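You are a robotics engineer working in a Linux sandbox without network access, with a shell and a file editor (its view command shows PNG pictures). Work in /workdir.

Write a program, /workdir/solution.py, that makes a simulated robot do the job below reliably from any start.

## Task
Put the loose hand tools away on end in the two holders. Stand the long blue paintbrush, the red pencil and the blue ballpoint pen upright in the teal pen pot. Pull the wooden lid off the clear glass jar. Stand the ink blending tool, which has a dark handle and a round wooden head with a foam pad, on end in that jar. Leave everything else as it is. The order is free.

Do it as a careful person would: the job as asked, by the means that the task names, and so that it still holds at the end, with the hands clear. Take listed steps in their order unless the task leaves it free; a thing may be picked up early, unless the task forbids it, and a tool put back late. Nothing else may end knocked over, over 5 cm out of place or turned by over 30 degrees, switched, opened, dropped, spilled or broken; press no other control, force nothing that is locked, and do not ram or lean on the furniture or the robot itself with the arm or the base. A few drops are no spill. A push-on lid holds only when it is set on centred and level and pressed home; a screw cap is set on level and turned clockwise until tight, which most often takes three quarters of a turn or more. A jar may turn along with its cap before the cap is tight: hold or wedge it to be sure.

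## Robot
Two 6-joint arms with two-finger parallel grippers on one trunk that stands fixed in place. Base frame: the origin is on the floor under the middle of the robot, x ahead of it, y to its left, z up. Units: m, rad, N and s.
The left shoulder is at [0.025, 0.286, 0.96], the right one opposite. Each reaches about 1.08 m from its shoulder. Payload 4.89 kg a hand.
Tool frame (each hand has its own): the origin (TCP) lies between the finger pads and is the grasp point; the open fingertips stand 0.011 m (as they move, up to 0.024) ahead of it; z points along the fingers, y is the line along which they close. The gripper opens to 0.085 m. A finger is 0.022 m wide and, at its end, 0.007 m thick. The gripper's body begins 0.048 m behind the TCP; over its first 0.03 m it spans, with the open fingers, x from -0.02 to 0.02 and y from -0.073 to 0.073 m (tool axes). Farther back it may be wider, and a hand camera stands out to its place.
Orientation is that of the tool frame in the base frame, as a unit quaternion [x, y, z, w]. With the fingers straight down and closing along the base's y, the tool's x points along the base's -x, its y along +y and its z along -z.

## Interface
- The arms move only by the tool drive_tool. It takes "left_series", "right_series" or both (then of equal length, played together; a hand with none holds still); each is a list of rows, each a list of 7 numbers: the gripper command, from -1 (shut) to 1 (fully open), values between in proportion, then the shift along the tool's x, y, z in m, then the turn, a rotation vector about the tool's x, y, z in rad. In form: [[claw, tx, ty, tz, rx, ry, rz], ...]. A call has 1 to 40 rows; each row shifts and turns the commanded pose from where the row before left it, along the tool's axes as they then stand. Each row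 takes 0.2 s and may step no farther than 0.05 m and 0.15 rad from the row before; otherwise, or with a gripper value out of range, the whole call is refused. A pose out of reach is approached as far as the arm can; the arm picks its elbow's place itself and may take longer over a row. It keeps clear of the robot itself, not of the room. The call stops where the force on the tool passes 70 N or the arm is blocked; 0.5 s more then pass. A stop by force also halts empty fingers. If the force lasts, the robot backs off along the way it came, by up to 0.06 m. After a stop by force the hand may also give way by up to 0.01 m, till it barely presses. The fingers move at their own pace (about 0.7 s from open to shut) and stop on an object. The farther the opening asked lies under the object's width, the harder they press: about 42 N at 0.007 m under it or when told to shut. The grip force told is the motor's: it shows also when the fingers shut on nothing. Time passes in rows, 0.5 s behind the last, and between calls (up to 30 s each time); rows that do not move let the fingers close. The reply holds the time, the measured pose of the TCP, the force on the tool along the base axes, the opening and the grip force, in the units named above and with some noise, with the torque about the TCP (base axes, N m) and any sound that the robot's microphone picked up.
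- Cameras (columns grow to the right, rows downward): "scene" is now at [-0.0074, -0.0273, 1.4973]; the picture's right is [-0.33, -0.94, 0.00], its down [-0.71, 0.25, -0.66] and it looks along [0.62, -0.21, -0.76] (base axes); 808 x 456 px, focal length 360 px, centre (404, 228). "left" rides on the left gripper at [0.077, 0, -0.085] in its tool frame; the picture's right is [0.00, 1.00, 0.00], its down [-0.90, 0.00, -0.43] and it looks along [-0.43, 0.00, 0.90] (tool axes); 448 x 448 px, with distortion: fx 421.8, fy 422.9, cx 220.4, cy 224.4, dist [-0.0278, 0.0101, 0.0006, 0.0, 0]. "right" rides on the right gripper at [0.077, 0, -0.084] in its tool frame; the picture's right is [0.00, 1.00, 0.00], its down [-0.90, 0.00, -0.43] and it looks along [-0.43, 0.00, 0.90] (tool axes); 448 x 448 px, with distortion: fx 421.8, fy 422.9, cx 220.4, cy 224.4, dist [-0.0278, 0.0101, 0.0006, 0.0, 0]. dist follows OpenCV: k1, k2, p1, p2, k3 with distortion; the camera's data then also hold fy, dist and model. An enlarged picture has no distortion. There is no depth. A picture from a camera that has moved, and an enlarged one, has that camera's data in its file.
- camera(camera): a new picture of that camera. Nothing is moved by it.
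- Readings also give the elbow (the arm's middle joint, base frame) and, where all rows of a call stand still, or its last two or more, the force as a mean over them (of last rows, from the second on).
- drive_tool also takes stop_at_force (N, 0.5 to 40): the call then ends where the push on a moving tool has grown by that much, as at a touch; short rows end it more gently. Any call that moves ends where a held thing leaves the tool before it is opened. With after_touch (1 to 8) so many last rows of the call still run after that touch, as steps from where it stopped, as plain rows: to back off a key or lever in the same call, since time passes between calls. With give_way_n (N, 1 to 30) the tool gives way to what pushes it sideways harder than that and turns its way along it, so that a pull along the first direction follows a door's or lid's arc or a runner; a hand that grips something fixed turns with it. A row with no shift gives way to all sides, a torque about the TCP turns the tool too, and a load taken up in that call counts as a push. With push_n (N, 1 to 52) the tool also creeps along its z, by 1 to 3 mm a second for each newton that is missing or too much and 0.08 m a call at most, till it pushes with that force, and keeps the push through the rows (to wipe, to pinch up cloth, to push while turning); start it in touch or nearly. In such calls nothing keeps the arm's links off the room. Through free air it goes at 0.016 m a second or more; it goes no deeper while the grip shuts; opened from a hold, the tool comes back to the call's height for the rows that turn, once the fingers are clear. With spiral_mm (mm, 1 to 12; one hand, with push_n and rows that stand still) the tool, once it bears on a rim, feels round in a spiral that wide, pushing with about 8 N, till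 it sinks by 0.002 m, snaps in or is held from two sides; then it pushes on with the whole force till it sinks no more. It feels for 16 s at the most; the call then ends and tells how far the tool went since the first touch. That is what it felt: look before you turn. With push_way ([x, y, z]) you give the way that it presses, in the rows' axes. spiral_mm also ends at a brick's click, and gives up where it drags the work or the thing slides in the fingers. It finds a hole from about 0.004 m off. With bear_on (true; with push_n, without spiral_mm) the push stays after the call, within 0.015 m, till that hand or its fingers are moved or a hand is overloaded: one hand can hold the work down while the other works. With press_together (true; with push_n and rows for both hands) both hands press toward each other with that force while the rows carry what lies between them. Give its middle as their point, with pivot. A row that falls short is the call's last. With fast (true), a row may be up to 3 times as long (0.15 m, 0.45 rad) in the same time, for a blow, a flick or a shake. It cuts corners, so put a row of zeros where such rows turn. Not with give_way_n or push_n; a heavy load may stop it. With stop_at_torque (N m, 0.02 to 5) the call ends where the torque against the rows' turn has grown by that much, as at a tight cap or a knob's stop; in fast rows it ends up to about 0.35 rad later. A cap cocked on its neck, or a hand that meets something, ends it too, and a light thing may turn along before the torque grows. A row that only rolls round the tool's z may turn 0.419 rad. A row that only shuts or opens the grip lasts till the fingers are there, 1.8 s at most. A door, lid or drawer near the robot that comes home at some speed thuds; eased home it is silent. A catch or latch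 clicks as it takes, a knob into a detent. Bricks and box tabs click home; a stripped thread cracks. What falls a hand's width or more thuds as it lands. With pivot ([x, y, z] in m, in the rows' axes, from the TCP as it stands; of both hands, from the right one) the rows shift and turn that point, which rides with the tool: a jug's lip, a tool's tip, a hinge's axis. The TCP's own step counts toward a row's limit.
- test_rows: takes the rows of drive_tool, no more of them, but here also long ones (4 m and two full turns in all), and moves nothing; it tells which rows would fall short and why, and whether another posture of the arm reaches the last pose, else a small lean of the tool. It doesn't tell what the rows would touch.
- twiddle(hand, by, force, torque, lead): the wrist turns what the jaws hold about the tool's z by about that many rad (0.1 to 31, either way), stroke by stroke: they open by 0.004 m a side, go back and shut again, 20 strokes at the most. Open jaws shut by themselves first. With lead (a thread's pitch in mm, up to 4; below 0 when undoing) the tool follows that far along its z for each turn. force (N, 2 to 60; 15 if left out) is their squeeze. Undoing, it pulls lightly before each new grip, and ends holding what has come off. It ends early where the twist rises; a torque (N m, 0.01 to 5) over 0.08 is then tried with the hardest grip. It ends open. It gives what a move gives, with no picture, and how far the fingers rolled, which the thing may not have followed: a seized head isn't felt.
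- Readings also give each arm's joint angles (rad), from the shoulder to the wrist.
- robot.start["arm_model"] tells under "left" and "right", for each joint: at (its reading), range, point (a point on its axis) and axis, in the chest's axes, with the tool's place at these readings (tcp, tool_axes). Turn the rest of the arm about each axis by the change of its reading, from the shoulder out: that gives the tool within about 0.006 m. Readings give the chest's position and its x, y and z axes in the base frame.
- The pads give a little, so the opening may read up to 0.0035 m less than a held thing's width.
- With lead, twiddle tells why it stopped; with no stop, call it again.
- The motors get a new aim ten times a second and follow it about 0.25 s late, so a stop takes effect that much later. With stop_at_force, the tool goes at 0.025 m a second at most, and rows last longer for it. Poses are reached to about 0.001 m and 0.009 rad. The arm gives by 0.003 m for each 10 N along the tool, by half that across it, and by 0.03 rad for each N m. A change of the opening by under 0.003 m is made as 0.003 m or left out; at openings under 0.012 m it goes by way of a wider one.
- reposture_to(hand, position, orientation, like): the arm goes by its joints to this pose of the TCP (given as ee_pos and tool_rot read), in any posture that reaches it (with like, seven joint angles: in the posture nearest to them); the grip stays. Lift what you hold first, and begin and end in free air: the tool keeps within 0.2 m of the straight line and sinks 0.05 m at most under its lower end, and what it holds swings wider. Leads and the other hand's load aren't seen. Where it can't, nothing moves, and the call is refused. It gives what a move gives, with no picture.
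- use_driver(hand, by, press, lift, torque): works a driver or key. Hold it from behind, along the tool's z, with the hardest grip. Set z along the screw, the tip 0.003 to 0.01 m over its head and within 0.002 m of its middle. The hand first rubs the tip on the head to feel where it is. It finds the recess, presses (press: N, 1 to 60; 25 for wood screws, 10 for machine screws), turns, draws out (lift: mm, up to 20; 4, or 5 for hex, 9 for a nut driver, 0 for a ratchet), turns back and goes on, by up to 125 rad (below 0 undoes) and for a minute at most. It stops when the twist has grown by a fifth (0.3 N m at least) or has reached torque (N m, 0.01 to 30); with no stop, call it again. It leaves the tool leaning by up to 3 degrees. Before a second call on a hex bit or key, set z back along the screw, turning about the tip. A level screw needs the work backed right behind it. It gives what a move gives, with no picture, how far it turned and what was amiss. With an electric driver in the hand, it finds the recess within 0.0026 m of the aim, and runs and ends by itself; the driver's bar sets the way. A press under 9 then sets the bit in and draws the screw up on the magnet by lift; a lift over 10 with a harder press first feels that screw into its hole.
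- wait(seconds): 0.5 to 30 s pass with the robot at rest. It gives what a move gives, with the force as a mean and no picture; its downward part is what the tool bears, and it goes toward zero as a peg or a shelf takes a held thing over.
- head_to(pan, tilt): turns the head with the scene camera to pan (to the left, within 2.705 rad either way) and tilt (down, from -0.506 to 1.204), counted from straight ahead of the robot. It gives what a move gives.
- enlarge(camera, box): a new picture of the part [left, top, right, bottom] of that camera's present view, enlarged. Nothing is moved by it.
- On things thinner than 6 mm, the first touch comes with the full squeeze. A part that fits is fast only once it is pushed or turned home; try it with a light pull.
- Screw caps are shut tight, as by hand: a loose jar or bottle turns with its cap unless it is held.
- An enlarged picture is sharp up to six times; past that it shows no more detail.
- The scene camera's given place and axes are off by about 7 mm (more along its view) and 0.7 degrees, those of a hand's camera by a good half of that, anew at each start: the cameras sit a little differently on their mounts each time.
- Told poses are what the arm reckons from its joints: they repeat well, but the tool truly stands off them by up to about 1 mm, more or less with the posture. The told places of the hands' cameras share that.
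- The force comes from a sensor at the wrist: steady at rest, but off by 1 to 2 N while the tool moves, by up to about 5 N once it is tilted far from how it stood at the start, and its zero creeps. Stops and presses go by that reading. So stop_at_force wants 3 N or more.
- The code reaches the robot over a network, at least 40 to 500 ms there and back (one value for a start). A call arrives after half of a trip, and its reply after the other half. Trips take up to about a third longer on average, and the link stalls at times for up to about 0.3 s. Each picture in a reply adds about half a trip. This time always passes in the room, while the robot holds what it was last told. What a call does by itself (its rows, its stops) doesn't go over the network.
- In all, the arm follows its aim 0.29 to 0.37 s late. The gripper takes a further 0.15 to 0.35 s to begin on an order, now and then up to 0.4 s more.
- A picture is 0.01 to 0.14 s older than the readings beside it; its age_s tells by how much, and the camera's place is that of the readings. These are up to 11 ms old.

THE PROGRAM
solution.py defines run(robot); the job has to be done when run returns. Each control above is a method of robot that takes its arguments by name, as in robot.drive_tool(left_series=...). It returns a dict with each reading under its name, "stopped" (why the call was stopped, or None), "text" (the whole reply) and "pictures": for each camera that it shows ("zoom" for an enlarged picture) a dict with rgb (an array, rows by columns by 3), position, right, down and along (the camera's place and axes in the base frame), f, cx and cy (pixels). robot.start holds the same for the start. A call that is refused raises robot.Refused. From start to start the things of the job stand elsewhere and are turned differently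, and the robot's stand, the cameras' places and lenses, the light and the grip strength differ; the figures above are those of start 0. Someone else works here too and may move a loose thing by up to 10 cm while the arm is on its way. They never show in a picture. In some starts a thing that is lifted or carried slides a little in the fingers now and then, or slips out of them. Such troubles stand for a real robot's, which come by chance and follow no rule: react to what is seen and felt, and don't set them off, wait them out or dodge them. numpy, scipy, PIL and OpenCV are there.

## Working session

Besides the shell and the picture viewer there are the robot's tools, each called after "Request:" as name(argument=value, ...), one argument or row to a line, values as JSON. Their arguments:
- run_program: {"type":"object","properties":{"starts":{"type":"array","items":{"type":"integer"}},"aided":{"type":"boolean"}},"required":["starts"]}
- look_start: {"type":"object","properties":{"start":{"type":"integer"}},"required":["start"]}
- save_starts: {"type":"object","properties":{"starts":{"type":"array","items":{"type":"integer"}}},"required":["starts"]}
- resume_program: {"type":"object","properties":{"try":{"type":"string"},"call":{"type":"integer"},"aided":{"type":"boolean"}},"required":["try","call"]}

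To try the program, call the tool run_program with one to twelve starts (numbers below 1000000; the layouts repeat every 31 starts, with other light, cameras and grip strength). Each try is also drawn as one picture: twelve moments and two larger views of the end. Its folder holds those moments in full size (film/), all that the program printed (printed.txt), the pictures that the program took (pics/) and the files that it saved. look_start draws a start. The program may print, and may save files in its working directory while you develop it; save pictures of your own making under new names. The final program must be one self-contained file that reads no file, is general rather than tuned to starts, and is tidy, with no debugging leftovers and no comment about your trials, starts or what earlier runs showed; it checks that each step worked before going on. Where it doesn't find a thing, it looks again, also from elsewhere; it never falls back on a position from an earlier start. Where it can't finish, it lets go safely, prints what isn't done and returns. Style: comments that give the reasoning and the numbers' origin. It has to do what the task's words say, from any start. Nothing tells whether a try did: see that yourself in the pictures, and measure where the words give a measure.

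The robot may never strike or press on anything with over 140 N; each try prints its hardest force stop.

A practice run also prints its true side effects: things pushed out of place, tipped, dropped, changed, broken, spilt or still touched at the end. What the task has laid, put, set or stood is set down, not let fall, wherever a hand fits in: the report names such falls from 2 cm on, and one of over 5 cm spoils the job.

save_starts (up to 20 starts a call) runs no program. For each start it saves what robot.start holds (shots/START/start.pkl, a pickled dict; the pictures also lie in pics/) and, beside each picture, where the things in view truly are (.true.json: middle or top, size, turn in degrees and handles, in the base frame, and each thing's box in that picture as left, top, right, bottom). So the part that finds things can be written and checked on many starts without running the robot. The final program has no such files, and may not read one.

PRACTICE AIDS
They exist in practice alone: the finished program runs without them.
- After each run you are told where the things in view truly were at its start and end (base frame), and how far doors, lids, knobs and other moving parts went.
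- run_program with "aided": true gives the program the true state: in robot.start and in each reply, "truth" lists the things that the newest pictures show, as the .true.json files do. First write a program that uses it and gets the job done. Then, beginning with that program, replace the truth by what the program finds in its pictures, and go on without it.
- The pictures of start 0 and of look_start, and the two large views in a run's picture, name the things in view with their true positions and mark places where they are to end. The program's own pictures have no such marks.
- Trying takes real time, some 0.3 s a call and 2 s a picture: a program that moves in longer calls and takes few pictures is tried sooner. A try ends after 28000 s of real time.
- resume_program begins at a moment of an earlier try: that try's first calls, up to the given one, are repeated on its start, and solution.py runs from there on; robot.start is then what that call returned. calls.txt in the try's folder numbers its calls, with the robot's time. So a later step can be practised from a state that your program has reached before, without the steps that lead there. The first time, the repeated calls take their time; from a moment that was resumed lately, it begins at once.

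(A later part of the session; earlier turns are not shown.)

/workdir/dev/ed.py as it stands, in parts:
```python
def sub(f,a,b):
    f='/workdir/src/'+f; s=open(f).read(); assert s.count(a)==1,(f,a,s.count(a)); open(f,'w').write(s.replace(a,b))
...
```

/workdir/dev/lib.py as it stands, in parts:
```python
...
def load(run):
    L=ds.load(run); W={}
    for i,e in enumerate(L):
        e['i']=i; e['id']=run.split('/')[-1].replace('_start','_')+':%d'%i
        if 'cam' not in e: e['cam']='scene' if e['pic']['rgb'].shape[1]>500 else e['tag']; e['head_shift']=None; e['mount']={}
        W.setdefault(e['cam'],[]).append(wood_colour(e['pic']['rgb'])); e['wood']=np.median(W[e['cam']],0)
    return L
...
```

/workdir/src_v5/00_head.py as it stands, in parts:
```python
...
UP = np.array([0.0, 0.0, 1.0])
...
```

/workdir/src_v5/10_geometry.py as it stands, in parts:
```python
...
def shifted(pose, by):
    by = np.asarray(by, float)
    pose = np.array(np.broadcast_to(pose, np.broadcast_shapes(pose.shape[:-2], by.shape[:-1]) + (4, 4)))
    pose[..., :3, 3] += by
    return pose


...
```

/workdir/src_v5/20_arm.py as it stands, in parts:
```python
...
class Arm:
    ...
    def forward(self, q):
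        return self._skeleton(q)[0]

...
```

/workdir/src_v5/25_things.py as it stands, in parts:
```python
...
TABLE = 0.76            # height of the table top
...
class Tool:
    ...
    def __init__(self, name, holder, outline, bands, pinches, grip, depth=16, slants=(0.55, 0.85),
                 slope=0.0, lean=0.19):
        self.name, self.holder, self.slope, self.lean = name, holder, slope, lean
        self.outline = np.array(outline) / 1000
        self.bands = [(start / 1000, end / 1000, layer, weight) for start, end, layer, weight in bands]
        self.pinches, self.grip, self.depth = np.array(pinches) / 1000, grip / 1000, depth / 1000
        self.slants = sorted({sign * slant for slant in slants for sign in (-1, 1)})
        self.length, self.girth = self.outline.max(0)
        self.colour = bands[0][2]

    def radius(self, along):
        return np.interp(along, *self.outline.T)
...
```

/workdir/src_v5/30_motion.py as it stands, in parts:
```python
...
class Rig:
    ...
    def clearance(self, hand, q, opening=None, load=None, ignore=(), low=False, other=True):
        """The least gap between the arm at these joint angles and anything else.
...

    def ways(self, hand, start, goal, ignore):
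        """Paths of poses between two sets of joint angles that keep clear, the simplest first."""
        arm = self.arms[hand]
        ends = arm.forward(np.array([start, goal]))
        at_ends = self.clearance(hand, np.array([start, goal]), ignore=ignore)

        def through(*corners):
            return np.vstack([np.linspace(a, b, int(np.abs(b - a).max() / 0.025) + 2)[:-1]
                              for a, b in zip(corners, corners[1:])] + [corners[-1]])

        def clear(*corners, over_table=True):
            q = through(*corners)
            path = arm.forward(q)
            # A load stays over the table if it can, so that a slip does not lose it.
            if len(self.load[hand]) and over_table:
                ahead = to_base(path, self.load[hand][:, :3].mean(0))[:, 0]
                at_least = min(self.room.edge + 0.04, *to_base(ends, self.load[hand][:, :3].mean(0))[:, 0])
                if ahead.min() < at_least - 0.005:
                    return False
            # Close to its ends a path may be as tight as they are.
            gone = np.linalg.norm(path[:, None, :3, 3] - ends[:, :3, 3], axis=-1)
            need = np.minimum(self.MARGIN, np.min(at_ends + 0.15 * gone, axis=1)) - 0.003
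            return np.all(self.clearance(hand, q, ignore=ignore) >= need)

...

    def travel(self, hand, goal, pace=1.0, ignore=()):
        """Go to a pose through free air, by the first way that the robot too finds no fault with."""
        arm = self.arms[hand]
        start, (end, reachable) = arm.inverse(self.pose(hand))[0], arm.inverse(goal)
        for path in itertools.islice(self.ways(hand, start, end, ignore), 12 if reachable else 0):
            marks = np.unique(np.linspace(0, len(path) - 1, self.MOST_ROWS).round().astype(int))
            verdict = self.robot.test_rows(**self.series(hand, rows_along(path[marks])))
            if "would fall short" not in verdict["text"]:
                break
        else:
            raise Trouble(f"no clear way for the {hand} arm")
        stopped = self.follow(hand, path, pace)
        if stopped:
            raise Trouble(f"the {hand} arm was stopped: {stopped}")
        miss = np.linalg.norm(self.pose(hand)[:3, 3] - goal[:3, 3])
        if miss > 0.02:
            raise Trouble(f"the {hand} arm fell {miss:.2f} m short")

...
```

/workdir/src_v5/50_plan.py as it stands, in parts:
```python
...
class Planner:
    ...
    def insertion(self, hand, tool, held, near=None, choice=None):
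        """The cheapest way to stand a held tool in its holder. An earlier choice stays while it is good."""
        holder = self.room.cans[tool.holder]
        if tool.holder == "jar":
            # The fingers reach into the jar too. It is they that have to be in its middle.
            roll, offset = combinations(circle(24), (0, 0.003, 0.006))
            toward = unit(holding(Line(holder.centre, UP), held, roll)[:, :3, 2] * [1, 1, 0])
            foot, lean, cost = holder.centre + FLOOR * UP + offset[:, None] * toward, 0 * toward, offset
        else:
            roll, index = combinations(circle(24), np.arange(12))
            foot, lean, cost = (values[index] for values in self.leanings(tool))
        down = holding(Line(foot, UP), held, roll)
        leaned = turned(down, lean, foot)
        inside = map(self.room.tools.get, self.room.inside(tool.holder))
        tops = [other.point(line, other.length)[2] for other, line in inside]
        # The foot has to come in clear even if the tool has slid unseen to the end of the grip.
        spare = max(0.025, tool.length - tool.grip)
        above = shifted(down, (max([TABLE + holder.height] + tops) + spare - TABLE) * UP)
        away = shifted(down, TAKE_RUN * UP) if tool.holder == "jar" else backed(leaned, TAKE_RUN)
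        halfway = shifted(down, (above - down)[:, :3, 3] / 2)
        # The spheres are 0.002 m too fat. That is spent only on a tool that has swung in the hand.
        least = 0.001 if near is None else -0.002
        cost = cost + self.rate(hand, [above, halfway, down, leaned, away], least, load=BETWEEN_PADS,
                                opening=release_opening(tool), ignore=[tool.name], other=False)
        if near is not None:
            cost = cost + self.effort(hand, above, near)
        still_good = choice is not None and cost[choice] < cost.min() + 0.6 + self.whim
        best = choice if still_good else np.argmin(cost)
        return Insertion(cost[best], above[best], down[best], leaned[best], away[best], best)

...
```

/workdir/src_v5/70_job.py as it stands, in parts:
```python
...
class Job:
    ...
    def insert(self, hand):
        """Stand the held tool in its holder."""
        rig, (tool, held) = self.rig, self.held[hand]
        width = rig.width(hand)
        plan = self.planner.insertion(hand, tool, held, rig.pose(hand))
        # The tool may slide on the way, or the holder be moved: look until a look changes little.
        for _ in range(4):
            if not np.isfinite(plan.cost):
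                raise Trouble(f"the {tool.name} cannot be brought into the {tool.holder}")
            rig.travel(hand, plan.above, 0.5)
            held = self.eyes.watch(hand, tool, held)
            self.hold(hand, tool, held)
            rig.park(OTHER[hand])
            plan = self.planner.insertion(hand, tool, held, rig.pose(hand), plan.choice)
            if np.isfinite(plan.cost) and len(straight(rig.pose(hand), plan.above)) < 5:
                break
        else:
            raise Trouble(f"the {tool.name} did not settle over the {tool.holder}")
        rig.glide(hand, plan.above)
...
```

```bash
cd /workdir; export OMP_NUM_THREADS=1 OPENBLAS_NUM_THREADS=1
python - <<'E'
exec(open('/workdir/dev/ed.py').read())
sub('30_motion.py','''    def ways(self, hand, start, goal, ignore):
        """Paths of poses between two sets of joint angles that keep clear, the simplest first."""
        arm = self.arms[hand]
        ends = arm.forward(np.array([start, goal]))
        at_ends = self.clearance(hand, np.array([start, goal]), ignore=ignore)

        def through(*corners):''','''    def ways(self, hand, start, goal, slides):
        """Paths of poses between two sets of joint angles that keep clear, the simplest first.

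        They do so too with the load shifted in the hand by any of `slides`.
        """
        arm = self.arms[hand]
        loads = [self.load[hand] + np.append(slide, 0) for slide in [np.zeros(3), *slides]]

        def gaps(q):
            return np.stack([self.clearance(hand, q, load=load) for load in loads], -1)

        ends, at_ends = arm.forward(np.array([start, goal])), gaps(np.array([start, goal]))

        def through(*corners):''')
sub('30_motion.py','''            need = np.minimum(self.MARGIN, np.min(at_ends + 0.15 * gone, axis=1)) - 0.003
            return np.all(self.clearance(hand, q, ignore=ignore) >= need)''','''            need = np.minimum(self.MARGIN, np.min(at_ends + 0.15 * gone[..., None], axis=1)) - 0.003
            return np.all(gaps(q) >= need)''')
sub('30_motion.py','def travel(self, hand, goal, pace=1.0, ignore=()):','def travel(self, hand, goal, pace=1.0, slides=()):')
sub('30_motion.py','self.ways(hand, start, end, ignore)','self.ways(hand, start, end, slides)')
sub('25_things.py','''        self.colour = bands[0][2]
''','''        self.colour = bands[0][2]
        self.spare = max(0.025, self.length - self.grip)        # how far it can slide down in the grip
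''')
sub('50_plan.py','''        spare = max(0.025, tool.length - tool.grip)
        above = shifted(down, (max([TABLE + holder.height] + tops) + spare - TABLE) * UP)''','''        above = shifted(down, (max([TABLE + holder.height] + tops) + tool.spare - TABLE) * UP)''')
sub('70_job.py','''            rig.travel(hand, plan.above, 0.5)
''','''            # The margin of a way covers the last 0.02 m of a slide.
            rig.travel(hand, plan.above, 0.5, [(0.02 - tool.spare) * held.axis])
''')
E
dev/build.sh; cd dev; nproc; time python sim.py r 0 31
```

```text
2198 solution.py
1
  0        t528 cpu31 lid7 ink P5 ink 11 painP7 pain25 penP5 pen16 pencP2 penc23  
  1        t454 cpu21 lid9 ink P5 ink 11 painP2 pain19 penP3 pen15 pencP3 penc16  
  2        t454 cpu19 lid6 ink P6 ink 8 painP2 pain17 penP3 pen16 pencP3 penc15  
  3        t505 cpu29 lid8 ink P5 ink 12 painP2 pain17 penP3 pen15 pencP3 penc17  
  4        t489 cpu25 lid7 ink P5 ink 11 painP6 pain15 penP6 pen15 pencP3 penc15  
  5        t523 cpu29 lid4 ink P5 ink 9 painP8 pain24 penP3 pen16 pencP2 penc18  
  6        t520 cpu24 lid4 ink P5 ink 10 painP7 pain24 penP6 pen15 pencP2 penc17  
  7        t459 cpu24 lid6 ink P6 ink 10 painP6 pain15 penP5 pen16 pencP5 penc23  
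  8        t453 cpu24 lid4 ink P5 ink 10 painP7 pain17 penP3 pen16 pencP3 penc17  
  9        t574 cpu29 lid5 ink P5 ink 9 painP7 pain28 penP3 pen15 pencP3 penc14  
 10        t453 cpu19 lid4 ink P5 ink 9 painP2 pain14 penP4 pen16 pencP7 penc15  
 11        t511 cpu34 lid8 ink P5 ink 12 painP3 pain15 penP3 pen20 pencP3 penc19  
 12        t460 cpu23 lid7 ink P5 ink 9 painP3 pain17 penP4 pen15 pencP3 penc19  
 13        t468 cpu27 lid5 ink P5 ink 11 painP6 pain18 penP3 pen14 pencP9 penc26  
 14        t461 cpu16 lid4 ink P7 ink 11 painP4 pain15 penP3 pen15 pencP8 penc15  
 15        t498 cpu32 lid4 ink P6 ink 13 painP2 pain22 penP3 pen15 pencP3 penc17  
 16        t573 cpu32 lid4 ink P5 ink 12 painP7 pain31 penP3 pen15 pencP3 penc17  
 17        t588 cpu28 lid9 ink P5 ink 13 painP10 pain25 penP3 pen19 pencP2 penc18  
 18        t494 cpu31 lid7 ink P5 ink 13 painP2 pain18 penP6 pen15 pencP3 penc14  
 19        t450 cpu22 lid4 ink P5 ink 9 painP4 pain20 penP3 pen16 pencP3 penc18  
 20        t494 cpu30 lid6 ink P5 ink 13 painP2 pain18 penP3 pen17 pencP3 penc14  
 21        t441 cpu20 lid4 ink P5 ink 10 painP3 pain13 penP4 pen15 pencP3 penc14  
 22        t515 cpu28 lid5 ink P5 ink 9 painP9 pain25 penP3 pen15 pencP3 penc15  
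 23        t464 cpu26 lid4 ink P5 ink 12 painP6 pain18 penP5 pen16 pencP2 penc16  
 24        t508 cpu23 lid8 ink P5 ink 11 painP2 pain15 penP5 pen13 pencP3 penc14  
 25        t572 cpu30 lid10 ink P5 ink 12 painP7 pain27 penP6 pen15 pencP3 penc17  
 26        t541 cpu22 lid4 ink P5 ink 10 painP7 pain26 penP8 pen15 pencP5 penc23  
 27        t448 cpu23 lid5 ink P5 ink 9 painP3 pain14 penP3 pen15 pencP3 penc21  
 28        t585 cpu22 lid4 ink P6 ink 12 painP13 pain24 penP3 pen15 pencP5 penc15  
 29        t615 cpu32 lid4 ink P5 ink 10 painP11 pain42 penP6 pen15 pencP2 penc16  
 30        t492 cpu22 lid5 ink P5 ink 8 painP2 pain17 penP5 pen15 pencP2 penc17  
real	6m54.490s
user	12m22.889s
sys	0m56.351s
```

```bash
cd /workdir; cp -r src src_v6; grep -c -E "Spy|wrapper|pickle|open\(" solution.py; grep -n "open(" solution.py | head; awk 'length>110' solution.py | wc -l; tail -5 solution.py
```

```text
6
406:    def jar_is_open(self):
1501:            grips, cost = self.top_grips(hand, start, "jar" if self.room.jar_is_open() else "lid")
1891:        self.enclose(hand, shifted(grip, shift), 0.032 if self.room.jar_is_open() else 0.023)
1912:        if room.jar_is_open():
2152:        if not room.jar_is_open():
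2158:                ready = room.jar_is_open() if tool.holder == "jar" else "pot" in room.cans
0
        print("Not done: " + "; ".join(left) if left else "The job is done.")


def run(robot):
    Job(robot).work()
```

Request:
run_program(
  starts=[403,404,405,406,407,408,409,410,411,412,413,414],
)

```text
start 403: the program ran to its end; ended at 683 s after 346 calls; force stops 0; side effects: none; picture: runs/030_start403/film.png
truly, at the start (base frame, m): art brush middle [0.757, 0.169, 0.765], turned 50.0 degrees; teal pen pot middle [0.813, -0.047, 0.809], turned 179.0 degrees; pencil middle [0.659, -0.019, 0.764], turned 116.0 degrees; pen middle [0.683, -0.549, 0.765], turned -156.0 degrees; glass storage jar middle [0.718, -0.233, 0.807], turned -22.0 degrees; ink blending tool middle [0.744, 0.31, 0.775], turned -90.0 degrees; lid middle [0.718, -0.233, 0.857], turned -22.0 degrees
truly, at the end (base frame, m): art brush middle [0.814, -0.084, 0.876], turned -74.0 degrees; teal pen pot middle [0.814, -0.05, 0.809], turned 179.0 degrees; pencil middle [0.782, -0.052, 0.849], turned 178.0 degrees; pen middle [0.814, -0.023, 0.834], turned -91.0 degrees; glass storage jar middle [0.716, -0.233, 0.807], turned -22.0 degrees; ink blending tool middle [0.715, -0.231, 0.805], turned -171.0 degrees
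truly, parts that move: press crank turns from 0 (shut) to 360 (open) degrees: 0 at the start, 0 to 0 on the way, 0 at the end; bottom page margin turns from -150 (shut) to 150 (open) degrees: 0 at the start, 0 to 0 on the way, 0 at the end; lower page margin turns from -150 (shut) to 150 (open) degrees: -0 at the start, -0 to -0 on the way, -0 at the end; embossing folder lid turns from 0 (shut) to 78 (open) degrees: -0 at the start, -0 to -0 on the way, -0 at the end; press bed slides from 0 (shut) to 165 (open) mm: 0 at the start, 0 to 0 on the way, 0 at the end
The job is done.

start 404: the program ran to its end; ended at 792 s after 346 calls; force stops 0; side effects: none; picture: runs/030_start404/film.png
truly, at the start (base frame, m): art brush middle [0.75, 0.115, 0.765], turned 89.0 degrees; teal pen pot middle [0.78, -0.102, 0.809], turned 58.0 degrees; pencil middle [0.845, 0.076, 0.764], turned -61.0 degrees; pen middle [0.845, -0.439, 0.765], turned -41.0 degrees; glass storage jar middle [0.747, -0.263, 0.807], turned 40.0 degrees; ink blending tool middle [0.794, 0.31, 0.775], turned -90.0 degrees; lid middle [0.747, -0.263, 0.857], turned 40.0 degrees
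truly, at the end (base frame, m): art brush middle [0.778, -0.14, 0.876], turned -87.0 degrees; teal pen pot middle [0.78, -0.105, 0.809], turned 59.0 degrees; pencil middle [0.752, -0.092, 0.849], turned 148.0 degrees; pen middle [0.803, -0.093, 0.834], turned -151.0 degrees; glass storage jar middle [0.748, -0.263, 0.807], turned 40.0 degrees; ink blending tool middle [0.751, -0.258, 0.805], turned -126.0 degrees; lid middle [0.72, 0.449, 0.773], turned 40.0 degrees
truly, parts that move: leaf tape end turns from -70 (shut) to 70 (open) degrees: 0 at the start, 0 to 0 on the way, 0 at the end; bottom page margin turns from -150 (shut) to 150 (open) degrees: 0 at the start, 0 to 0 on the way, 0 at the end; lower page margin turns from -150 (shut) to 150 (open) degrees: -0 at the start, -0 to -0 on the way, -0 at the end; embossing folder lid turns from 0 (shut) to 78 (open) degrees: -0 at the start, -0 to -0 on the way, -0 at the end; press bed slides from 0 (shut) to 165 (open) mm: 0 at the start, 0 to 0 on the way, 0 at the end
The job is done.

start 405: the program ran to its end; ended at 818 s after 365 calls; force stops 0; side effects: none; picture: runs/030_start405/film.png
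truly, at the start (base frame, m): art brush middle [0.851, 0.032, 0.765], turned -142.0 degrees; teal pen pot middle [0.925, -0.108, 0.809], turned -10.0 degrees; pencil middle [0.753, 0.205, 0.764], turned -114.0 degrees; pen middle [0.798, -0.549, 0.765], turned 53.0 degrees; glass storage jar middle [0.749, -0.158, 0.807], turned 81.0 degrees; ink blending tool middle [0.844, 0.31, 0.775], turned -90.0 degrees; lid middle [0.749, -0.158, 0.857], turned 81.0 degrees
truly, at the end (base frame, m): art brush middle [0.925, -0.145, 0.876], turned -88.0 degrees; teal pen pot middle [0.925, -0.109, 0.809], turned -11.0 degrees; pencil middle [0.955, -0.11, 0.849], turned -4.0 degrees; pen middle [0.911, -0.085, 0.834], turned -61.0 degrees; glass storage jar middle [0.749, -0.158, 0.807], turned 82.0 degrees; ink blending tool middle [0.745, -0.156, 0.805], turned 174.0 degrees
truly, parts that move: press crank turns from 0 (shut) to 360 (open) degrees: 0 at the start, 0 to 0 on the way, 0 at the end; bottom page margin turns from -150 (shut) to 150 (open) degrees: 0 at the start, 0 to 0 on the way, 0 at the end; lower page margin turns from -150 (shut) to 150 (open) degrees: -0 at the start, -0 to -0 on the way, -0 at the end; embossing folder lid turns from 0 (shut) to 78 (open) degrees: -0 at the start, -0 to -0 on the way, -0 at the end; press bed slides from 0 (shut) to 165 (open) mm: 0 at the start, 0 to 0 on the way, 0 at the end
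Could not stand the pen in the pot: the pen is not where it was
The job is done.

start 406: the program ran to its end; ended at 746 s after 370 calls; force stops 0; side effects: none; picture: runs/030_start406/film.png
truly, at the start (base frame, m): art brush middle [0.87, 0.013, 0.765], turned 89.0 degrees; teal pen pot middle [0.704, -0.039, 0.809], turned -159.0 degrees; pencil middle [0.679, 0.199, 0.764], turned 124.0 degrees; pen middle [0.852, -0.376, 0.765], turned 38.0 degrees; glass storage jar middle [0.7, -0.436, 0.807], turned 179.0 degrees; ink blending tool middle [0.794, 0.31, 0.775], turned -90.0 degrees; lid middle [0.7, -0.436, 0.857], turned 179.0 degrees; brown card offcut middle [0.919, -0.536, 0.76], turned -90.0 degrees
truly, at the end (base frame, m): art brush middle [0.704, -0.075, 0.876], turned -82.0 degrees; teal pen pot middle [0.705, -0.04, 0.809], turned -160.0 degrees; pencil middle [0.678, -0.024, 0.849], turned 155.0 degrees; pen middle [0.73, -0.029, 0.834], turned -150.0 degrees; glass storage jar middle [0.7, -0.438, 0.807], turned 179.0 degrees; ink blending tool middle [0.706, -0.442, 0.805], turned 130.0 degrees
truly, parts that move: press crank turns from 0 (shut) to 360 (open) degrees: 0 at the start, 0 to 0 on the way, 0 at the end; embossing folder lid turns from 0 (shut) to 78 (open) degrees: -0 at the start, -0 to -0 on the way, -0 at the end; bottom page margin turns from -150 (shut) to 150 (open) degrees: 0 at the start, 0 to 0 on the way, 0 at the end; lower page margin turns from -150 (shut) to 150 (open) degrees: -0 at the start, -0 to -0 on the way, -0 at the end; press bed slides from 0 (shut) to 165 (open) mm: 0 at the start, 0 to 0 on the way, 0 at the end
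The job is done.

start 407: the program ran to its end; ended at 740 s after 366 calls; force stops 0; side effects: none; picture: runs/030_start407/film.png
truly, at the start (base frame, m): art brush middle [0.791, 0.031, 0.765], turned 11.0 degrees; teal pen pot middle [0.868, -0.162, 0.809], turned 104.0 degrees; pencil middle [0.691, 0.163, 0.764], turned -32.0 degrees; pen middle [0.806, -0.541, 0.765], turned 179.0 degrees; glass storage jar middle [0.866, -0.303, 0.807], turned -145.0 degrees; ink blending tool middle [0.794, 0.31, 0.775], turned -90.0 degrees; lid middle [0.866, -0.303, 0.857], turned -145.0 degrees
truly, at the end (base frame, m): art brush middle [0.863, -0.199, 0.876], turned -87.0 degrees; teal pen pot middle [0.867, -0.165, 0.809], turned 105.0 degrees; pencil middle [0.893, -0.149, 0.849], turned 25.0 degrees; pen middle [0.843, -0.152, 0.834], turned -28.0 degrees; glass storage jar middle [0.868, -0.303, 0.807], turned -145.0 degrees; ink blending tool middle [0.869, -0.29, 0.805], turned -140.0 degrees; lid middle [0.725, -0.343, 0.773], turned -132.0 degrees
truly, parts that move: press crank turns from 0 (shut) to 360 (open) degrees: 0 at the start, 0 to 0 on the way, 0 at the end; embossing folder lid turns from 0 (shut) to 78 (open) degrees: -0 at the start, -0 to -0 on the way, -0 at the end; press bed slides from 0 (shut) to 165 (open) mm: 0 at the start, 0 to 0 on the way, 0 at the end; bottom page margin turns from -150 (shut) to 150 (open) degrees: 0 at the start, 0 to 0 on the way, 0 at the end; lower page margin turns from -150 (shut) to 150 (open) degrees: -0 at the start, -0 to -0 on the way, -0 at the end
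Could not pull the lid off the jar: the right arm was stopped: stopped in row 17 (right hand): the held thing left the tool; the commanded pose is now the measured one
The job is done.

start 408: the program ran to its end; ended at 925 s after 396 calls; force stops 0; side effects: none; picture: runs/030_start408/film.png
truly, at the start (base frame, m): art brush middle [0.852, -0.088, 0.765], turned -94.0 degrees; teal pen pot middle [0.676, -0.195, 0.809], turned 147.0 degrees; pencil middle [0.701, 0.115, 0.764], turned 63.0 degrees; pen middle [0.661, -0.509, 0.765], turned -74.0 degrees; glass storage jar middle [0.783, -0.075, 0.807], turned -94.0 degrees; ink blending tool middle [0.794, 0.26, 0.775], turned -90.0 degrees
truly, at the end (base frame, m): art brush middle [0.674, -0.234, 0.875], turned -88.0 degrees; teal pen pot middle [0.674, -0.198, 0.809], turned 147.0 degrees; pencil middle [0.644, -0.2, 0.849], turned -176.0 degrees; pen middle [0.686, -0.175, 0.834], turned -112.0 degrees; glass storage jar middle [0.784, -0.074, 0.807], turned -95.0 degrees; ink blending tool middle [0.781, -0.072, 0.805], turned -172.0 degrees
truly, parts that move: embossing folder lid turns from 0 (shut) to 78 (open) degrees: -0 at the start, -0 to -0 on the way, -0 at the end; press bed slides from 0 (shut) to 165 (open) mm: 0 at the start, 0 to 0 on the way, 0 at the end; press crank turns from 0 (shut) to 360 (open) degrees: 0 at the start, 0 to 0 on the way, 0 at the end; bottom page margin turns from -150 (shut) to 150 (open) degrees: 0 at the start, 0 to 0 on the way, 0 at the end; lower page margin turns from -150 (shut) to 150 (open) degrees: -0 at the start, -0 to -0 on the way, -0 at the end
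Could not pull the lid off the jar: the left hand met something too soon on its way down
The job is done.

start 409: the program ran to its end; ended at 736 s after 357 calls; force stops 0; side effects: none; picture: runs/030_start409/film.png
truly, at the start (base frame, m): art brush middle [0.704, 0.375, 0.765], turned -87.0 degrees; teal pen pot middle [0.862, -0.033, 0.809], turned 99.0 degrees; pencil middle [0.683, 0.016, 0.764], turned 55.0 degrees; pen middle [0.751, -0.408, 0.765], turned 132.0 degrees; glass storage jar middle [0.668, -0.261, 0.807], turned -175.0 degrees; ink blending tool middle [0.794, 0.36, 0.775], turned -90.0 degrees; lid middle [0.668, -0.261, 0.857], turned -175.0 degrees
truly, at the end (base frame, m): art brush middle [0.859, -0.073, 0.876], turned -80.0 degrees; teal pen pot middle [0.862, -0.038, 0.809], turned 100.0 degrees; pencil middle [0.834, -0.023, 0.849], turned 149.0 degrees; pen middle [0.884, -0.025, 0.834], turned -137.0 degrees; glass storage jar middle [0.668, -0.261, 0.807], turned -175.0 degrees; ink blending tool middle [0.672, -0.25, 0.805], turned 140.0 degrees
truly, parts that move: bottom page margin turns from -150 (shut) to 150 (open) degrees: 0 at the start, 0 to 0 on the way, 0 at the end; lower page margin turns from -150 (shut) to 150 (open) degrees: -0 at the start, -0 to -0 on the way, -0 at the end; embossing folder lid turns from 0 (shut) to 78 (open) degrees: -0 at the start, -0 to -0 on the way, -0 at the end; press bed slides from 0 (shut) to 165 (open) mm: 0 at the start, 0 to 0 on the way, 0 at the end; press crank turns from 0 (shut) to 360 (open) degrees: 0 at the start, 0 to 0 on the way, 0 at the end
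The job is done.

start 410: the program ran to its end; ended at 865 s after 395 calls; force stops 1, the hardest at 84 N; side effects: pen pot was pushed out of place; picture: runs/030_start410/film.png
truly, at the start (base frame, m): art brush middle [0.756, 0.038, 0.765], turned 175.0 degrees; teal pen pot middle [0.862, -0.036, 0.809], turned -102.0 degrees; pencil middle [0.789, 0.094, 0.764], turned -15.0 degrees; pen middle [0.78, -0.496, 0.765], turned -31.0 degrees; glass storage jar middle [0.678, -0.122, 0.807], turned -45.0 degrees; ink blending tool middle [0.794, 0.36, 0.775], turned -90.0 degrees; lid middle [0.678, -0.122, 0.857], turned -45.0 degrees
truly, at the end (base frame, m): art brush middle [0.824, 0.068, 0.876], turned 80.0 degrees; teal pen pot middle [0.825, 0.034, 0.809], turned -101.0 degrees; pencil middle [0.794, 0.035, 0.849], turned -179.0 degrees; pen middle [0.838, 0.011, 0.834], turned 125.0 degrees; glass storage jar middle [0.678, -0.121, 0.807], turned -46.0 degrees; ink blending tool middle [0.679, -0.114, 0.805], turned -108.0 degrees
truly, parts that move: bottom page margin turns from -150 (shut) to 150 (open) degrees: 0 at the start, 0 to 0 on the way, 0 at the end; lower page margin turns from -150 (shut) to 150 (open) degrees: -0 at the start, -0 to -0 on the way, -0 at the end; embossing folder lid turns from 0 (shut) to 78 (open) degrees: -0 at the start, -0 to -0 on the way, -0 at the end; press bed slides from 0 (shut) to 165 (open) mm: 0 at the start, 0 to 0 on the way, 0 at the end; press crank turns from 0 (shut) to 360 (open) degrees: 0 at the start, 0 to 0 on the way, 0 at the end
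Could not stand the paintbrush in the pot: the right arm was stopped: stopped in row 18 (right hand): the force on the tool passed its limit at 84 N (the readings are from after the stop); the commanded pose is now the measured one
The job is done.

start 411: the program ran to its end; ended at 789 s after 345 calls; force stops 0; side effects: none; picture: runs/030_start411/film.png
truly, at the start (base frame, m): art brush middle [0.807, 0.256, 0.765], turned 3.0 degrees; teal pen pot middle [0.794, 0.045, 0.809], turned -63.0 degrees; pencil middle [0.683, 0.047, 0.764], turned 111.0 degrees; pen middle [0.747, -0.31, 0.765], turned 25.0 degrees; glass storage jar middle [0.746, -0.138, 0.807], turned -84.0 degrees; ink blending tool middle [0.744, 0.36, 0.775], turned -90.0 degrees; lid middle [0.746, -0.138, 0.857], turned -84.0 degrees
truly, at the end (base frame, m): art brush middle [0.792, 0.082, 0.875], turned 89.0 degrees; teal pen pot middle [0.792, 0.046, 0.809], turned -64.0 degrees; pencil middle [0.761, 0.049, 0.849], turned 179.0 degrees; pen middle [0.793, 0.02, 0.834], turned 91.0 degrees; glass storage jar middle [0.745, -0.139, 0.807], turned -84.0 degrees; ink blending tool middle [0.745, -0.137, 0.805], turned -171.0 degrees; lid middle [0.658, -0.241, 0.773], turned -49.0 degrees
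truly, parts that move: bottom page margin turns from -150 (shut) to 150 (open) degrees: 0 at the start, 0 to 0 on the way, 0 at the end; lower page margin turns from -150 (shut) to 150 (open) degrees: -0 at the start, -0 to -0 on the way, -0 at the end; embossing folder lid turns from 0 (shut) to 78 (open) degrees: -0 at the start, -0 to -0 on the way, -0 at the end; press bed slides from 0 (shut) to 165 (open) mm: 0 at the start, 0 to 0 on the way, 0 at the end; press crank turns from 0 (shut) to 360 (open) degrees: 0 at the start, 0 to 0 on the way, 0 at the end
The job is done.

start 412: the program ran to its end; ended at 1070 s after 464 calls; force stops 0; side effects: none; picture: runs/030_start412/film.png
truly, at the start (base frame, m): art brush middle [0.883, 0.178, 0.765], turned -87.0 degrees; teal pen pot middle [0.695, -0.04, 0.809], turned -2.0 degrees; pencil middle [0.689, 0.211, 0.764], turned -33.0 degrees; pen middle [0.726, -0.407, 0.765], turned -108.0 degrees; glass storage jar middle [0.846, -0.17, 0.807], turned -79.0 degrees; ink blending tool middle [0.794, 0.36, 0.775], turned -90.0 degrees; lid middle [0.846, -0.17, 0.857], turned -79.0 degrees
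truly, at the end (base frame, m): art brush middle [0.696, -0.08, 0.875], turned -88.0 degrees; teal pen pot middle [0.696, -0.044, 0.809], turned -2.0 degrees; pencil middle [0.665, -0.045, 0.849], turned 177.0 degrees; pen middle [0.694, -0.018, 0.834], turned -95.0 degrees; glass storage jar middle [0.847, -0.17, 0.807], turned -79.0 degrees; ink blending tool middle [0.853, -0.166, 0.805], turned -126.0 degrees; lid middle [0.709, -0.24, 0.773], turned -85.0 degrees
truly, parts that move: bottom page margin turns from -150 (shut) to 150 (open) degrees: 0 at the start, 0 to 0 on the way, 0 at the end; lower page margin turns from -150 (shut) to 150 (open) degrees: -0 at the start, -0 to -0 on the way, -0 at the end; embossing folder lid turns from 0 (shut) to 78 (open) degrees: -0 at the start, -0 to -0 on the way, -0 at the end; press bed slides from 0 (shut) to 165 (open) mm: 0 at the start, 0 to 0 on the way, 0 at the end; press crank turns from 0 (shut) to 360 (open) degrees: 0 at the start, 0 to 0 on the way, 0 at the end
Could not stand the paintbrush in the pot: the paintbrush is not where it was
Could not stand the pencil in the pot: the left arm was stopped: stopped in row 6 (left hand): the held thing left the tool; the commanded pose is now the measured one
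Could not stand the pencil in the pot: the right arm was stopped: stopped in row 5 (right hand): the held thing left the tool; the commanded pose is now the measured one
The job is done.

start 413: the program ran to its end; ended at 994 s after 475 calls; force stops 0; side effects: none; picture: runs/030_start413/film.png
truly, at the start (base frame, m): art brush middle [0.708, 0.099, 0.765], turned -98.0 degrees; teal pen pot middle [0.899, -0.062, 0.809], turned -145.0 degrees; pencil middle [0.879, 0.173, 0.764], turned 116.0 degrees; pen middle [0.726, -0.449, 0.765], turned -44.0 degrees; glass storage jar middle [0.748, -0.213, 0.807], turned 155.0 degrees; ink blending tool middle [0.844, 0.31, 0.775], turned -90.0 degrees; lid middle [0.748, -0.213, 0.857], turned 155.0 degrees
truly, at the end (base frame, m): art brush middle [0.892, -0.101, 0.875], turned -109.0 degrees; teal pen pot middle [0.898, -0.066, 0.809], turned -145.0 degrees; pencil middle [0.87, -0.052, 0.849], turned 147.0 degrees; pen middle [0.91, -0.043, 0.834], turned -115.0 degrees; glass storage jar middle [0.748, -0.213, 0.807], turned 155.0 degrees; ink blending tool middle [0.749, -0.217, 0.805], turned 39.0 degrees
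truly, parts that move: bottom page margin turns from -150 (shut) to 150 (open) degrees: 0 at the start, 0 to 0 on the way, 0 at the end; lower page margin turns from -150 (shut) to 150 (open) degrees: -0 at the start, -0 to -0 on the way, -0 at the end; embossing folder lid turns from 0 (shut) to 78 (open) degrees: -0 at the start, -0 to -0 on the way, -0 at the end; press bed slides from 0 (shut) to 165 (open) mm: 0 at the start, 0 to 0 on the way, 0 at the end; press crank turns from 0 (shut) to 360 (open) degrees: 0 at the start, 0 to 0 on the way, 0 at the end
Could not stand the pencil in the pot: the left arm was stopped: stopped in row 12 (left hand): the held thing left the tool; the commanded pose is now the measured one
The job is done.

start 414: the program ran to its end; ended at 1423 s after 688 calls; force stops 0; side effects: none; picture: runs/030_start414/film.png
truly, at the start (base frame, m): art brush middle [0.765, 0.006, 0.765], turned 88.0 degrees; teal pen pot middle [0.745, -0.177, 0.809], turned -2.0 degrees; pencil middle [0.639, -0.029, 0.764], turned 145.0 degrees; pen middle [0.613, -0.363, 0.765], turned 122.0 degrees; glass storage jar middle [0.734, -0.405, 0.807], turned -25.0 degrees; ink blending tool middle [0.744, 0.26, 0.775], turned -90.0 degrees; lid middle [0.734, -0.405, 0.857], turned -25.0 degrees; brown card offcut middle [0.869, -0.586, 0.76], turned -90.0 degrees; black rubber mallet middle [0.935, -0.541, 0.775], turned -90.0 degrees; yellow letter n sticker middle [0.945, -0.427, 0.763], turned -176.0 degrees
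truly, at the end (base frame, m): art brush middle [0.744, -0.213, 0.876], turned -86.0 degrees; teal pen pot middle [0.745, -0.179, 0.809], turned -3.0 degrees; pencil middle [0.713, -0.179, 0.849], turned -180.0 degrees; pen middle [0.755, -0.155, 0.834], turned -115.0 degrees; glass storage jar middle [0.731, -0.408, 0.807], turned -8.0 degrees; ink blending tool middle [0.734, -0.414, 0.805], turned -78.0 degrees; lid middle [0.657, 0.209, 0.773], turned -65.0 degrees
truly, parts that move: embossing folder lid turns from 0 (shut) to 78 (open) degrees: -0 at the start, -0 to -0 on the way, -0 at the end; press crank turns from 0 (shut) to 360 (open) degrees: 0 at the start, 0 to 0 on the way, 0 at the end; press bed slides from 0 (shut) to 165 (open) mm: 0 at the start, 0 to 0 on the way, 0 at the end; bottom page margin turns from -150 (shut) to 150 (open) degrees: 0 at the start, 0 to 0 on the way, 0 at the end; lower page margin turns from -150 (shut) to 150 (open) degrees: -0 at the start, -0 to -0 on the way, -0 at the end; steel roller turns from 0 (shut) to 360 (open) degrees: 0 at the start, 0 to 0 on the way, 0 at the end; punch lever turns from 0 (shut) to 15 (open) degrees: -0 at the start, -0 to -0 on the way, -0 at the end; leaf tape end turns from -70 (shut) to 70 (open) degrees: 0 at the start, 0 to 0 on the way, 0 at the end
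Could not put the jar back in its place: the right hand did not get round the jar
Could not put the jar back in its place: carrying the jar was stopped
Could not put the jar back in its place: the jar is not where it was
Could not stand the ink blending tool in the jar: the jar was not found
Could not stand the ink blending tool in the jar: the jar was not found
Could not stand the pencil in the pot: the right hand met nothing on its way down
Could not stand the pencil in the pot: the right hand met nothing on its way down
Could not stand the pencil in the pot: the right hand met nothing on its way down
Could not put the jar back in its place: the jar is not where it was
Could not put the jar back in its place: the jar is not where it was
The job is done.
```

```bash
cd /workdir; ls runs/030_start410/pics | head -80 | tr '\n' ' '; ls runs/030_start410/film; grep -n -i -E "stop|camera" runs/030_start410/calls.txt | sed -n 1,80p | cut -c1-150
```

```text
000_left.json 000_left.png 000_right.json 000_right.png 000_scene.json 000_scene.png 007_scene.json 007_scene.png 008_zoom.json 008_zoom.png 009_zoom.json 009_zoom.png 010_zoom.json 010_zoom.png 014_left.json 014_left.png 018_left.json 018_left.png 021_left.json 021_left.png 025_left.json 025_left.png 028_left.json 028_left.png 032_left.json 032_left.png 039_right.json 039_right.png 042_right.json 042_right.png 046_right.json 046_right.png 050_right.json 050_right.png 053_right.json 053_right.png 057_right.json 057_right.png 064_right.json 064_right.png 067_zoom.json 067_zoom.png 069_zoom.json 069_zoom.png 070_zoom.json 070_zoom.png 071_zoom.json 071_zoom.png 075_right.json 075_right.png 081_left.json 081_left.png 110_zoom.json 110_zoom.png 111_zoom.json 111_zoom.png 112_zoom.json 112_zoom.png 116_right.json 116_right.png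 122_left.json 122_left.png 127_left.json 127_left.png 154_left.json 154_left.png 169_left.json 169_left.png 174_right.json 174_right.png 178_zoom.json 178_zoom.png 179_zoom.json 179_zoom.png 180_zoom.json 180_zoom.png 183_right.json 183_right.png 186_right.json 186_right.png 00_0s.png
01_25s.png
02_74s.png
03_98s.png
04_136s.png
05_207s.png
06_264s.png
07_370s.png
08_458s.png
09_571s.png
10_788s.png
11_865s.png
6:6 7.8 s camera
12:12 22.0 s camera
15:15 25.8 s camera
18:18 29.0 s camera
21:21 38.4 s camera
24:24 42.2 s camera
27:27 46.3 s camera
32:32 57.6 s camera
35:35 61.4 s camera
38:38 64.8 s camera
41:41 74.0 s camera
44:44 77.4 s camera
47:47 81.2 s camera
52:52 93.3 s camera
61:61 115.8 s camera
66:66 125.4 s camera
94:94 199.5 s camera
99:99 207.6 s camera
104:104 217.3 s camera
127:127 268.2 s camera
140:140 300.6 s camera
145:145 309.0 s camera
153:153 323.8 s camera
156:156 326.9 s camera
172:172 366.0 s camera
175:175 369.8 s camera
180:180 381.3 s camera
200:200 428.7 s camera
205:205 437.8 s camera
210:210 449.2 s camera
233:233 501.2 s camera
246:246 539.9 s camera
251:251 549.8 s camera
259:259 565.4 s camera
264:264 574.0 s camera
269:269 583.8 s camera
292:292 634.1 s camera
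306:306 677.5 s camera
311:311 685.8 s camera
319:319 699.4 s camera
322:322 702.2 s camera
327:327 714.3 s camera
350:350 770.4 s camera
364:364 813.4 s camera
369:369 821.8 s camera
377:377 835.4 s camera
382:382 843.8 s camera
385:385 847.9 s camera
390:390 856.3 s camera
```

View /workdir/runs/030_start410/film.png

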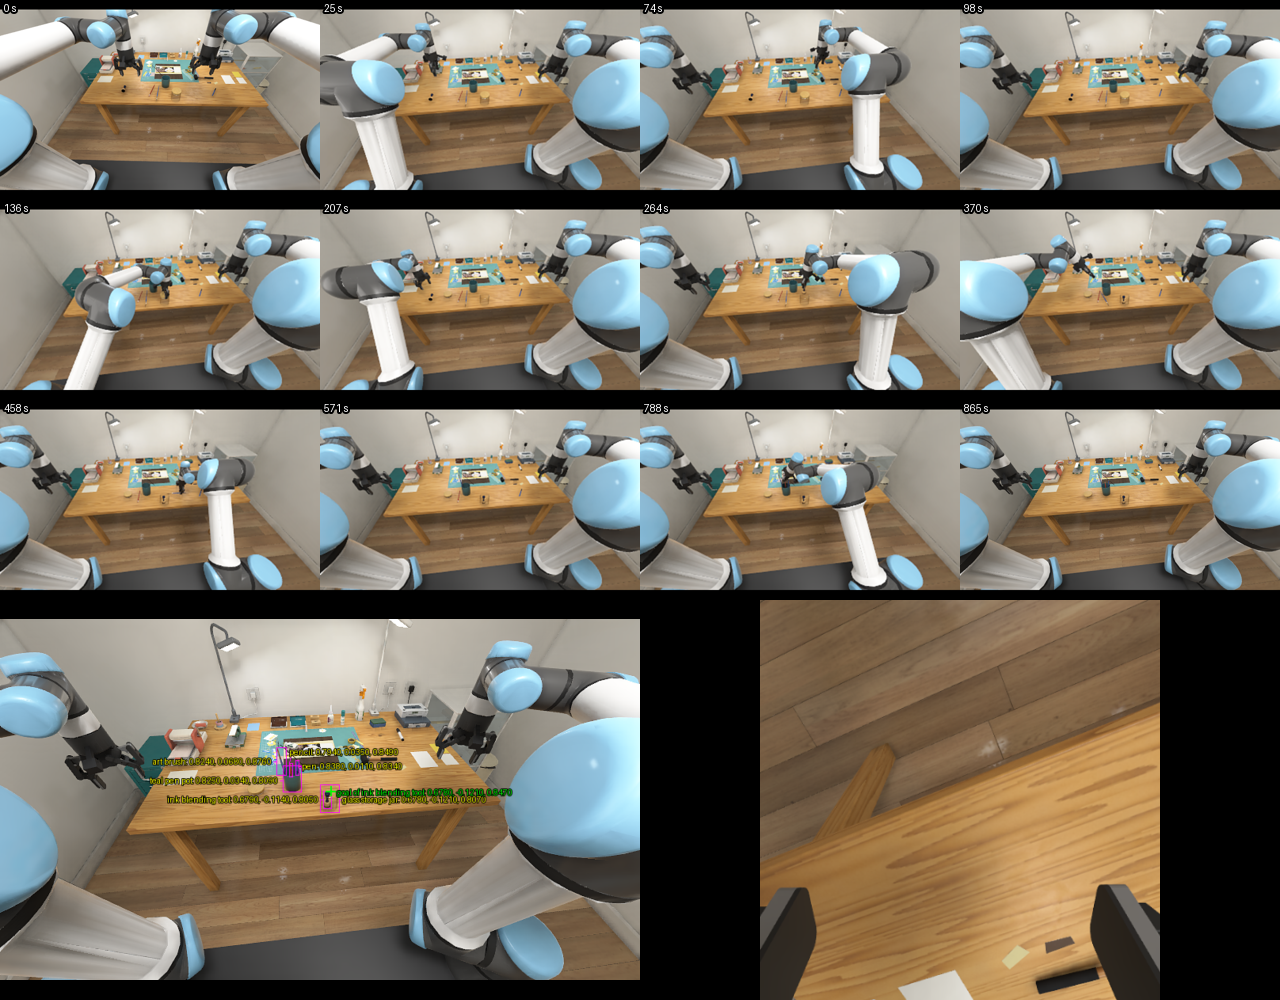

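```bash
cd /workdir; sed -n '140,185p' runs/030_start410/calls.txt | cut -c1-100; ls runs/030_start410/pics/*.png | wc -l;  ls runs/030_start410/pics/*.png | tail -50 | xargs -n1 basename | tr '\n' ' '; cat runs/030_start410/pics/186_right.json; cat dev/tile.py
```

```text
140 300.6 s camera
141 301.4 s test_rows
142 305.2 s drive_tool
143 305.5 s test_rows
144 308.7 s drive_tool
145 309.0 s camera
146 310.0 s test_rows
147 313.3 s drive_tool
148 313.6 s enlarge
149 314.1 s enlarge
150 314.6 s enlarge
151 319.4 s test_rows
152 323.5 s drive_tool
153 323.8 s camera
154 324.8 s test_rows
155 326.6 s drive_tool
156 326.9 s camera
157 329.0 s test_rows
158 332.9 s drive_tool
159 336.8 s test_rows
160 341.5 s drive_tool
161 345.2 s drive_tool
162 349.1 s drive_tool
163 349.3 s test_rows
164 351.2 s drive_tool
165 351.5 s test_rows
166 355.8 s drive_tool
167 356.1 s enlarge
168 356.6 s enlarge
169 357.1 s enlarge
170 361.9 s test_rows
171 365.8 s drive_tool
172 366.0 s camera
173 367.0 s test_rows
174 369.6 s drive_tool
175 369.8 s camera
176 372.0 s test_rows
177 376.1 s drive_tool
178 376.5 s test_rows
179 381.1 s drive_tool
180 381.3 s camera
181 383.2 s drive_tool
182 385.8 s drive_tool
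183 388.5 s drive_tool
184 390.2 s drive_tool
185 392.0 s drive_tool
83
169_left.png 174_right.png 178_zoom.png 179_zoom.png 180_zoom.png 183_right.png 186_right.png 199_zoom.png 200_zoom.png 201_zoom.png 204_left.png 207_left.png 213_right.png 230_zoom.png 231_zoom.png 232_zoom.png 235_left.png 241_right.png 246_right.png 271_right.png 286_right.png 291_left.png 294_zoom.png 295_zoom.png 296_zoom.png 299_left.png 305_right.png 310_right.png 334_right.png 350_left.png 355_right.png 358_zoom.png 359_zoom.png 360_zoom.png 363_left.png 366_left.png 372_left.png 396_left.png 411_left.png 416_right.png 419_zoom.png 420_zoom.png 422_zoom.png 425_right.png 430_left.png 433_left.png 438_right.png 441_zoom.png 442_zoom.png 443_zoom.png {"position": [0.777, -0.01, 1.0895], "right": [0.9659, 0.2589, 0.0051], "down": [0.2587, -0.9636, -0.0682], "along": [-0.0127, 0.0672, -0.9977], "f": 421.8, "cx": 220.4, "cy": 224.4, "fy": 422.9, "dist": [-0.0278, 0.0101, 0.0006, 0.0, 0], "model": "radial", "age_s": 0.027}import sys,cv2,numpy as np,os
def tile(files,out,cols=4,scale=1.0):
    ims=[]
    for f in files:
        im=cv2.imread(f) if isinstance(f,str) else f.copy()
        if scale!=1: im=cv2.resize(im,None,fx=scale,fy=scale,interpolation=cv2.INTER_AREA if scale<1 else cv2.INTER_CUBIC)
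        if isinstance(f,str): cv2.putText(im,os.path.basename(f)[:-4],(4,14),0,0.45,(0,255,255),1)
        ims.append(im)
    h=max(i.shape[0] for i in ims);w=max(i.shape[1] for i in ims)
    rows=(len(ims)+cols-1)//cols
    M=np.zeros((rows*h,cols*w,3),np.uint8)
    for k,i in enumerate(ims): M[k//cols*h:k//cols*h+i.shape[0],k%cols*w:k%cols*w+i.shape[1]]=i
    cv2.imwrite(out,M)
if __name__=='__main__':
    tile(sys.argv[4:],sys.argv[1],int(sys.argv[2]),float(sys.argv[3]))
```

```bash
cd /workdir/runs/030_start410/pics; python /workdir/dev/tile.py /workdir/view/a.png 3 0.75 179_zoom.png 183_right.png 186_right.png 200_zoom.png 204_left.png 207_left.png; for f in 183_right 186_right 204_left; do cat $f.json | cut -c1-170; echo; done
```

```text
{"position": [0.8647, -0.074, 1.0742], "right": [1.0, -0.001, -0.0023], "down": [-0.0012, -0.9977, -0.0685], "along": [-0.0023, 0.0685, -0.9977], "f": 421.8, "cx": 220.4,

{"position": [0.777, -0.01, 1.0895], "right": [0.9659, 0.2589, 0.0051], "down": [0.2587, -0.9636, -0.0682], "along": [-0.0127, 0.0672, -0.9977], "f": 421.8, "cx": 220.4, 

{"position": [0.8359, 0.0571, 1.0725], "right": [-0.9668, 0.2557, 0.0028], "down": [0.2549, 0.9645, -0.0694], "along": [-0.0204, -0.0664, -0.9975], "f": 421.8, "cx": 220.
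```

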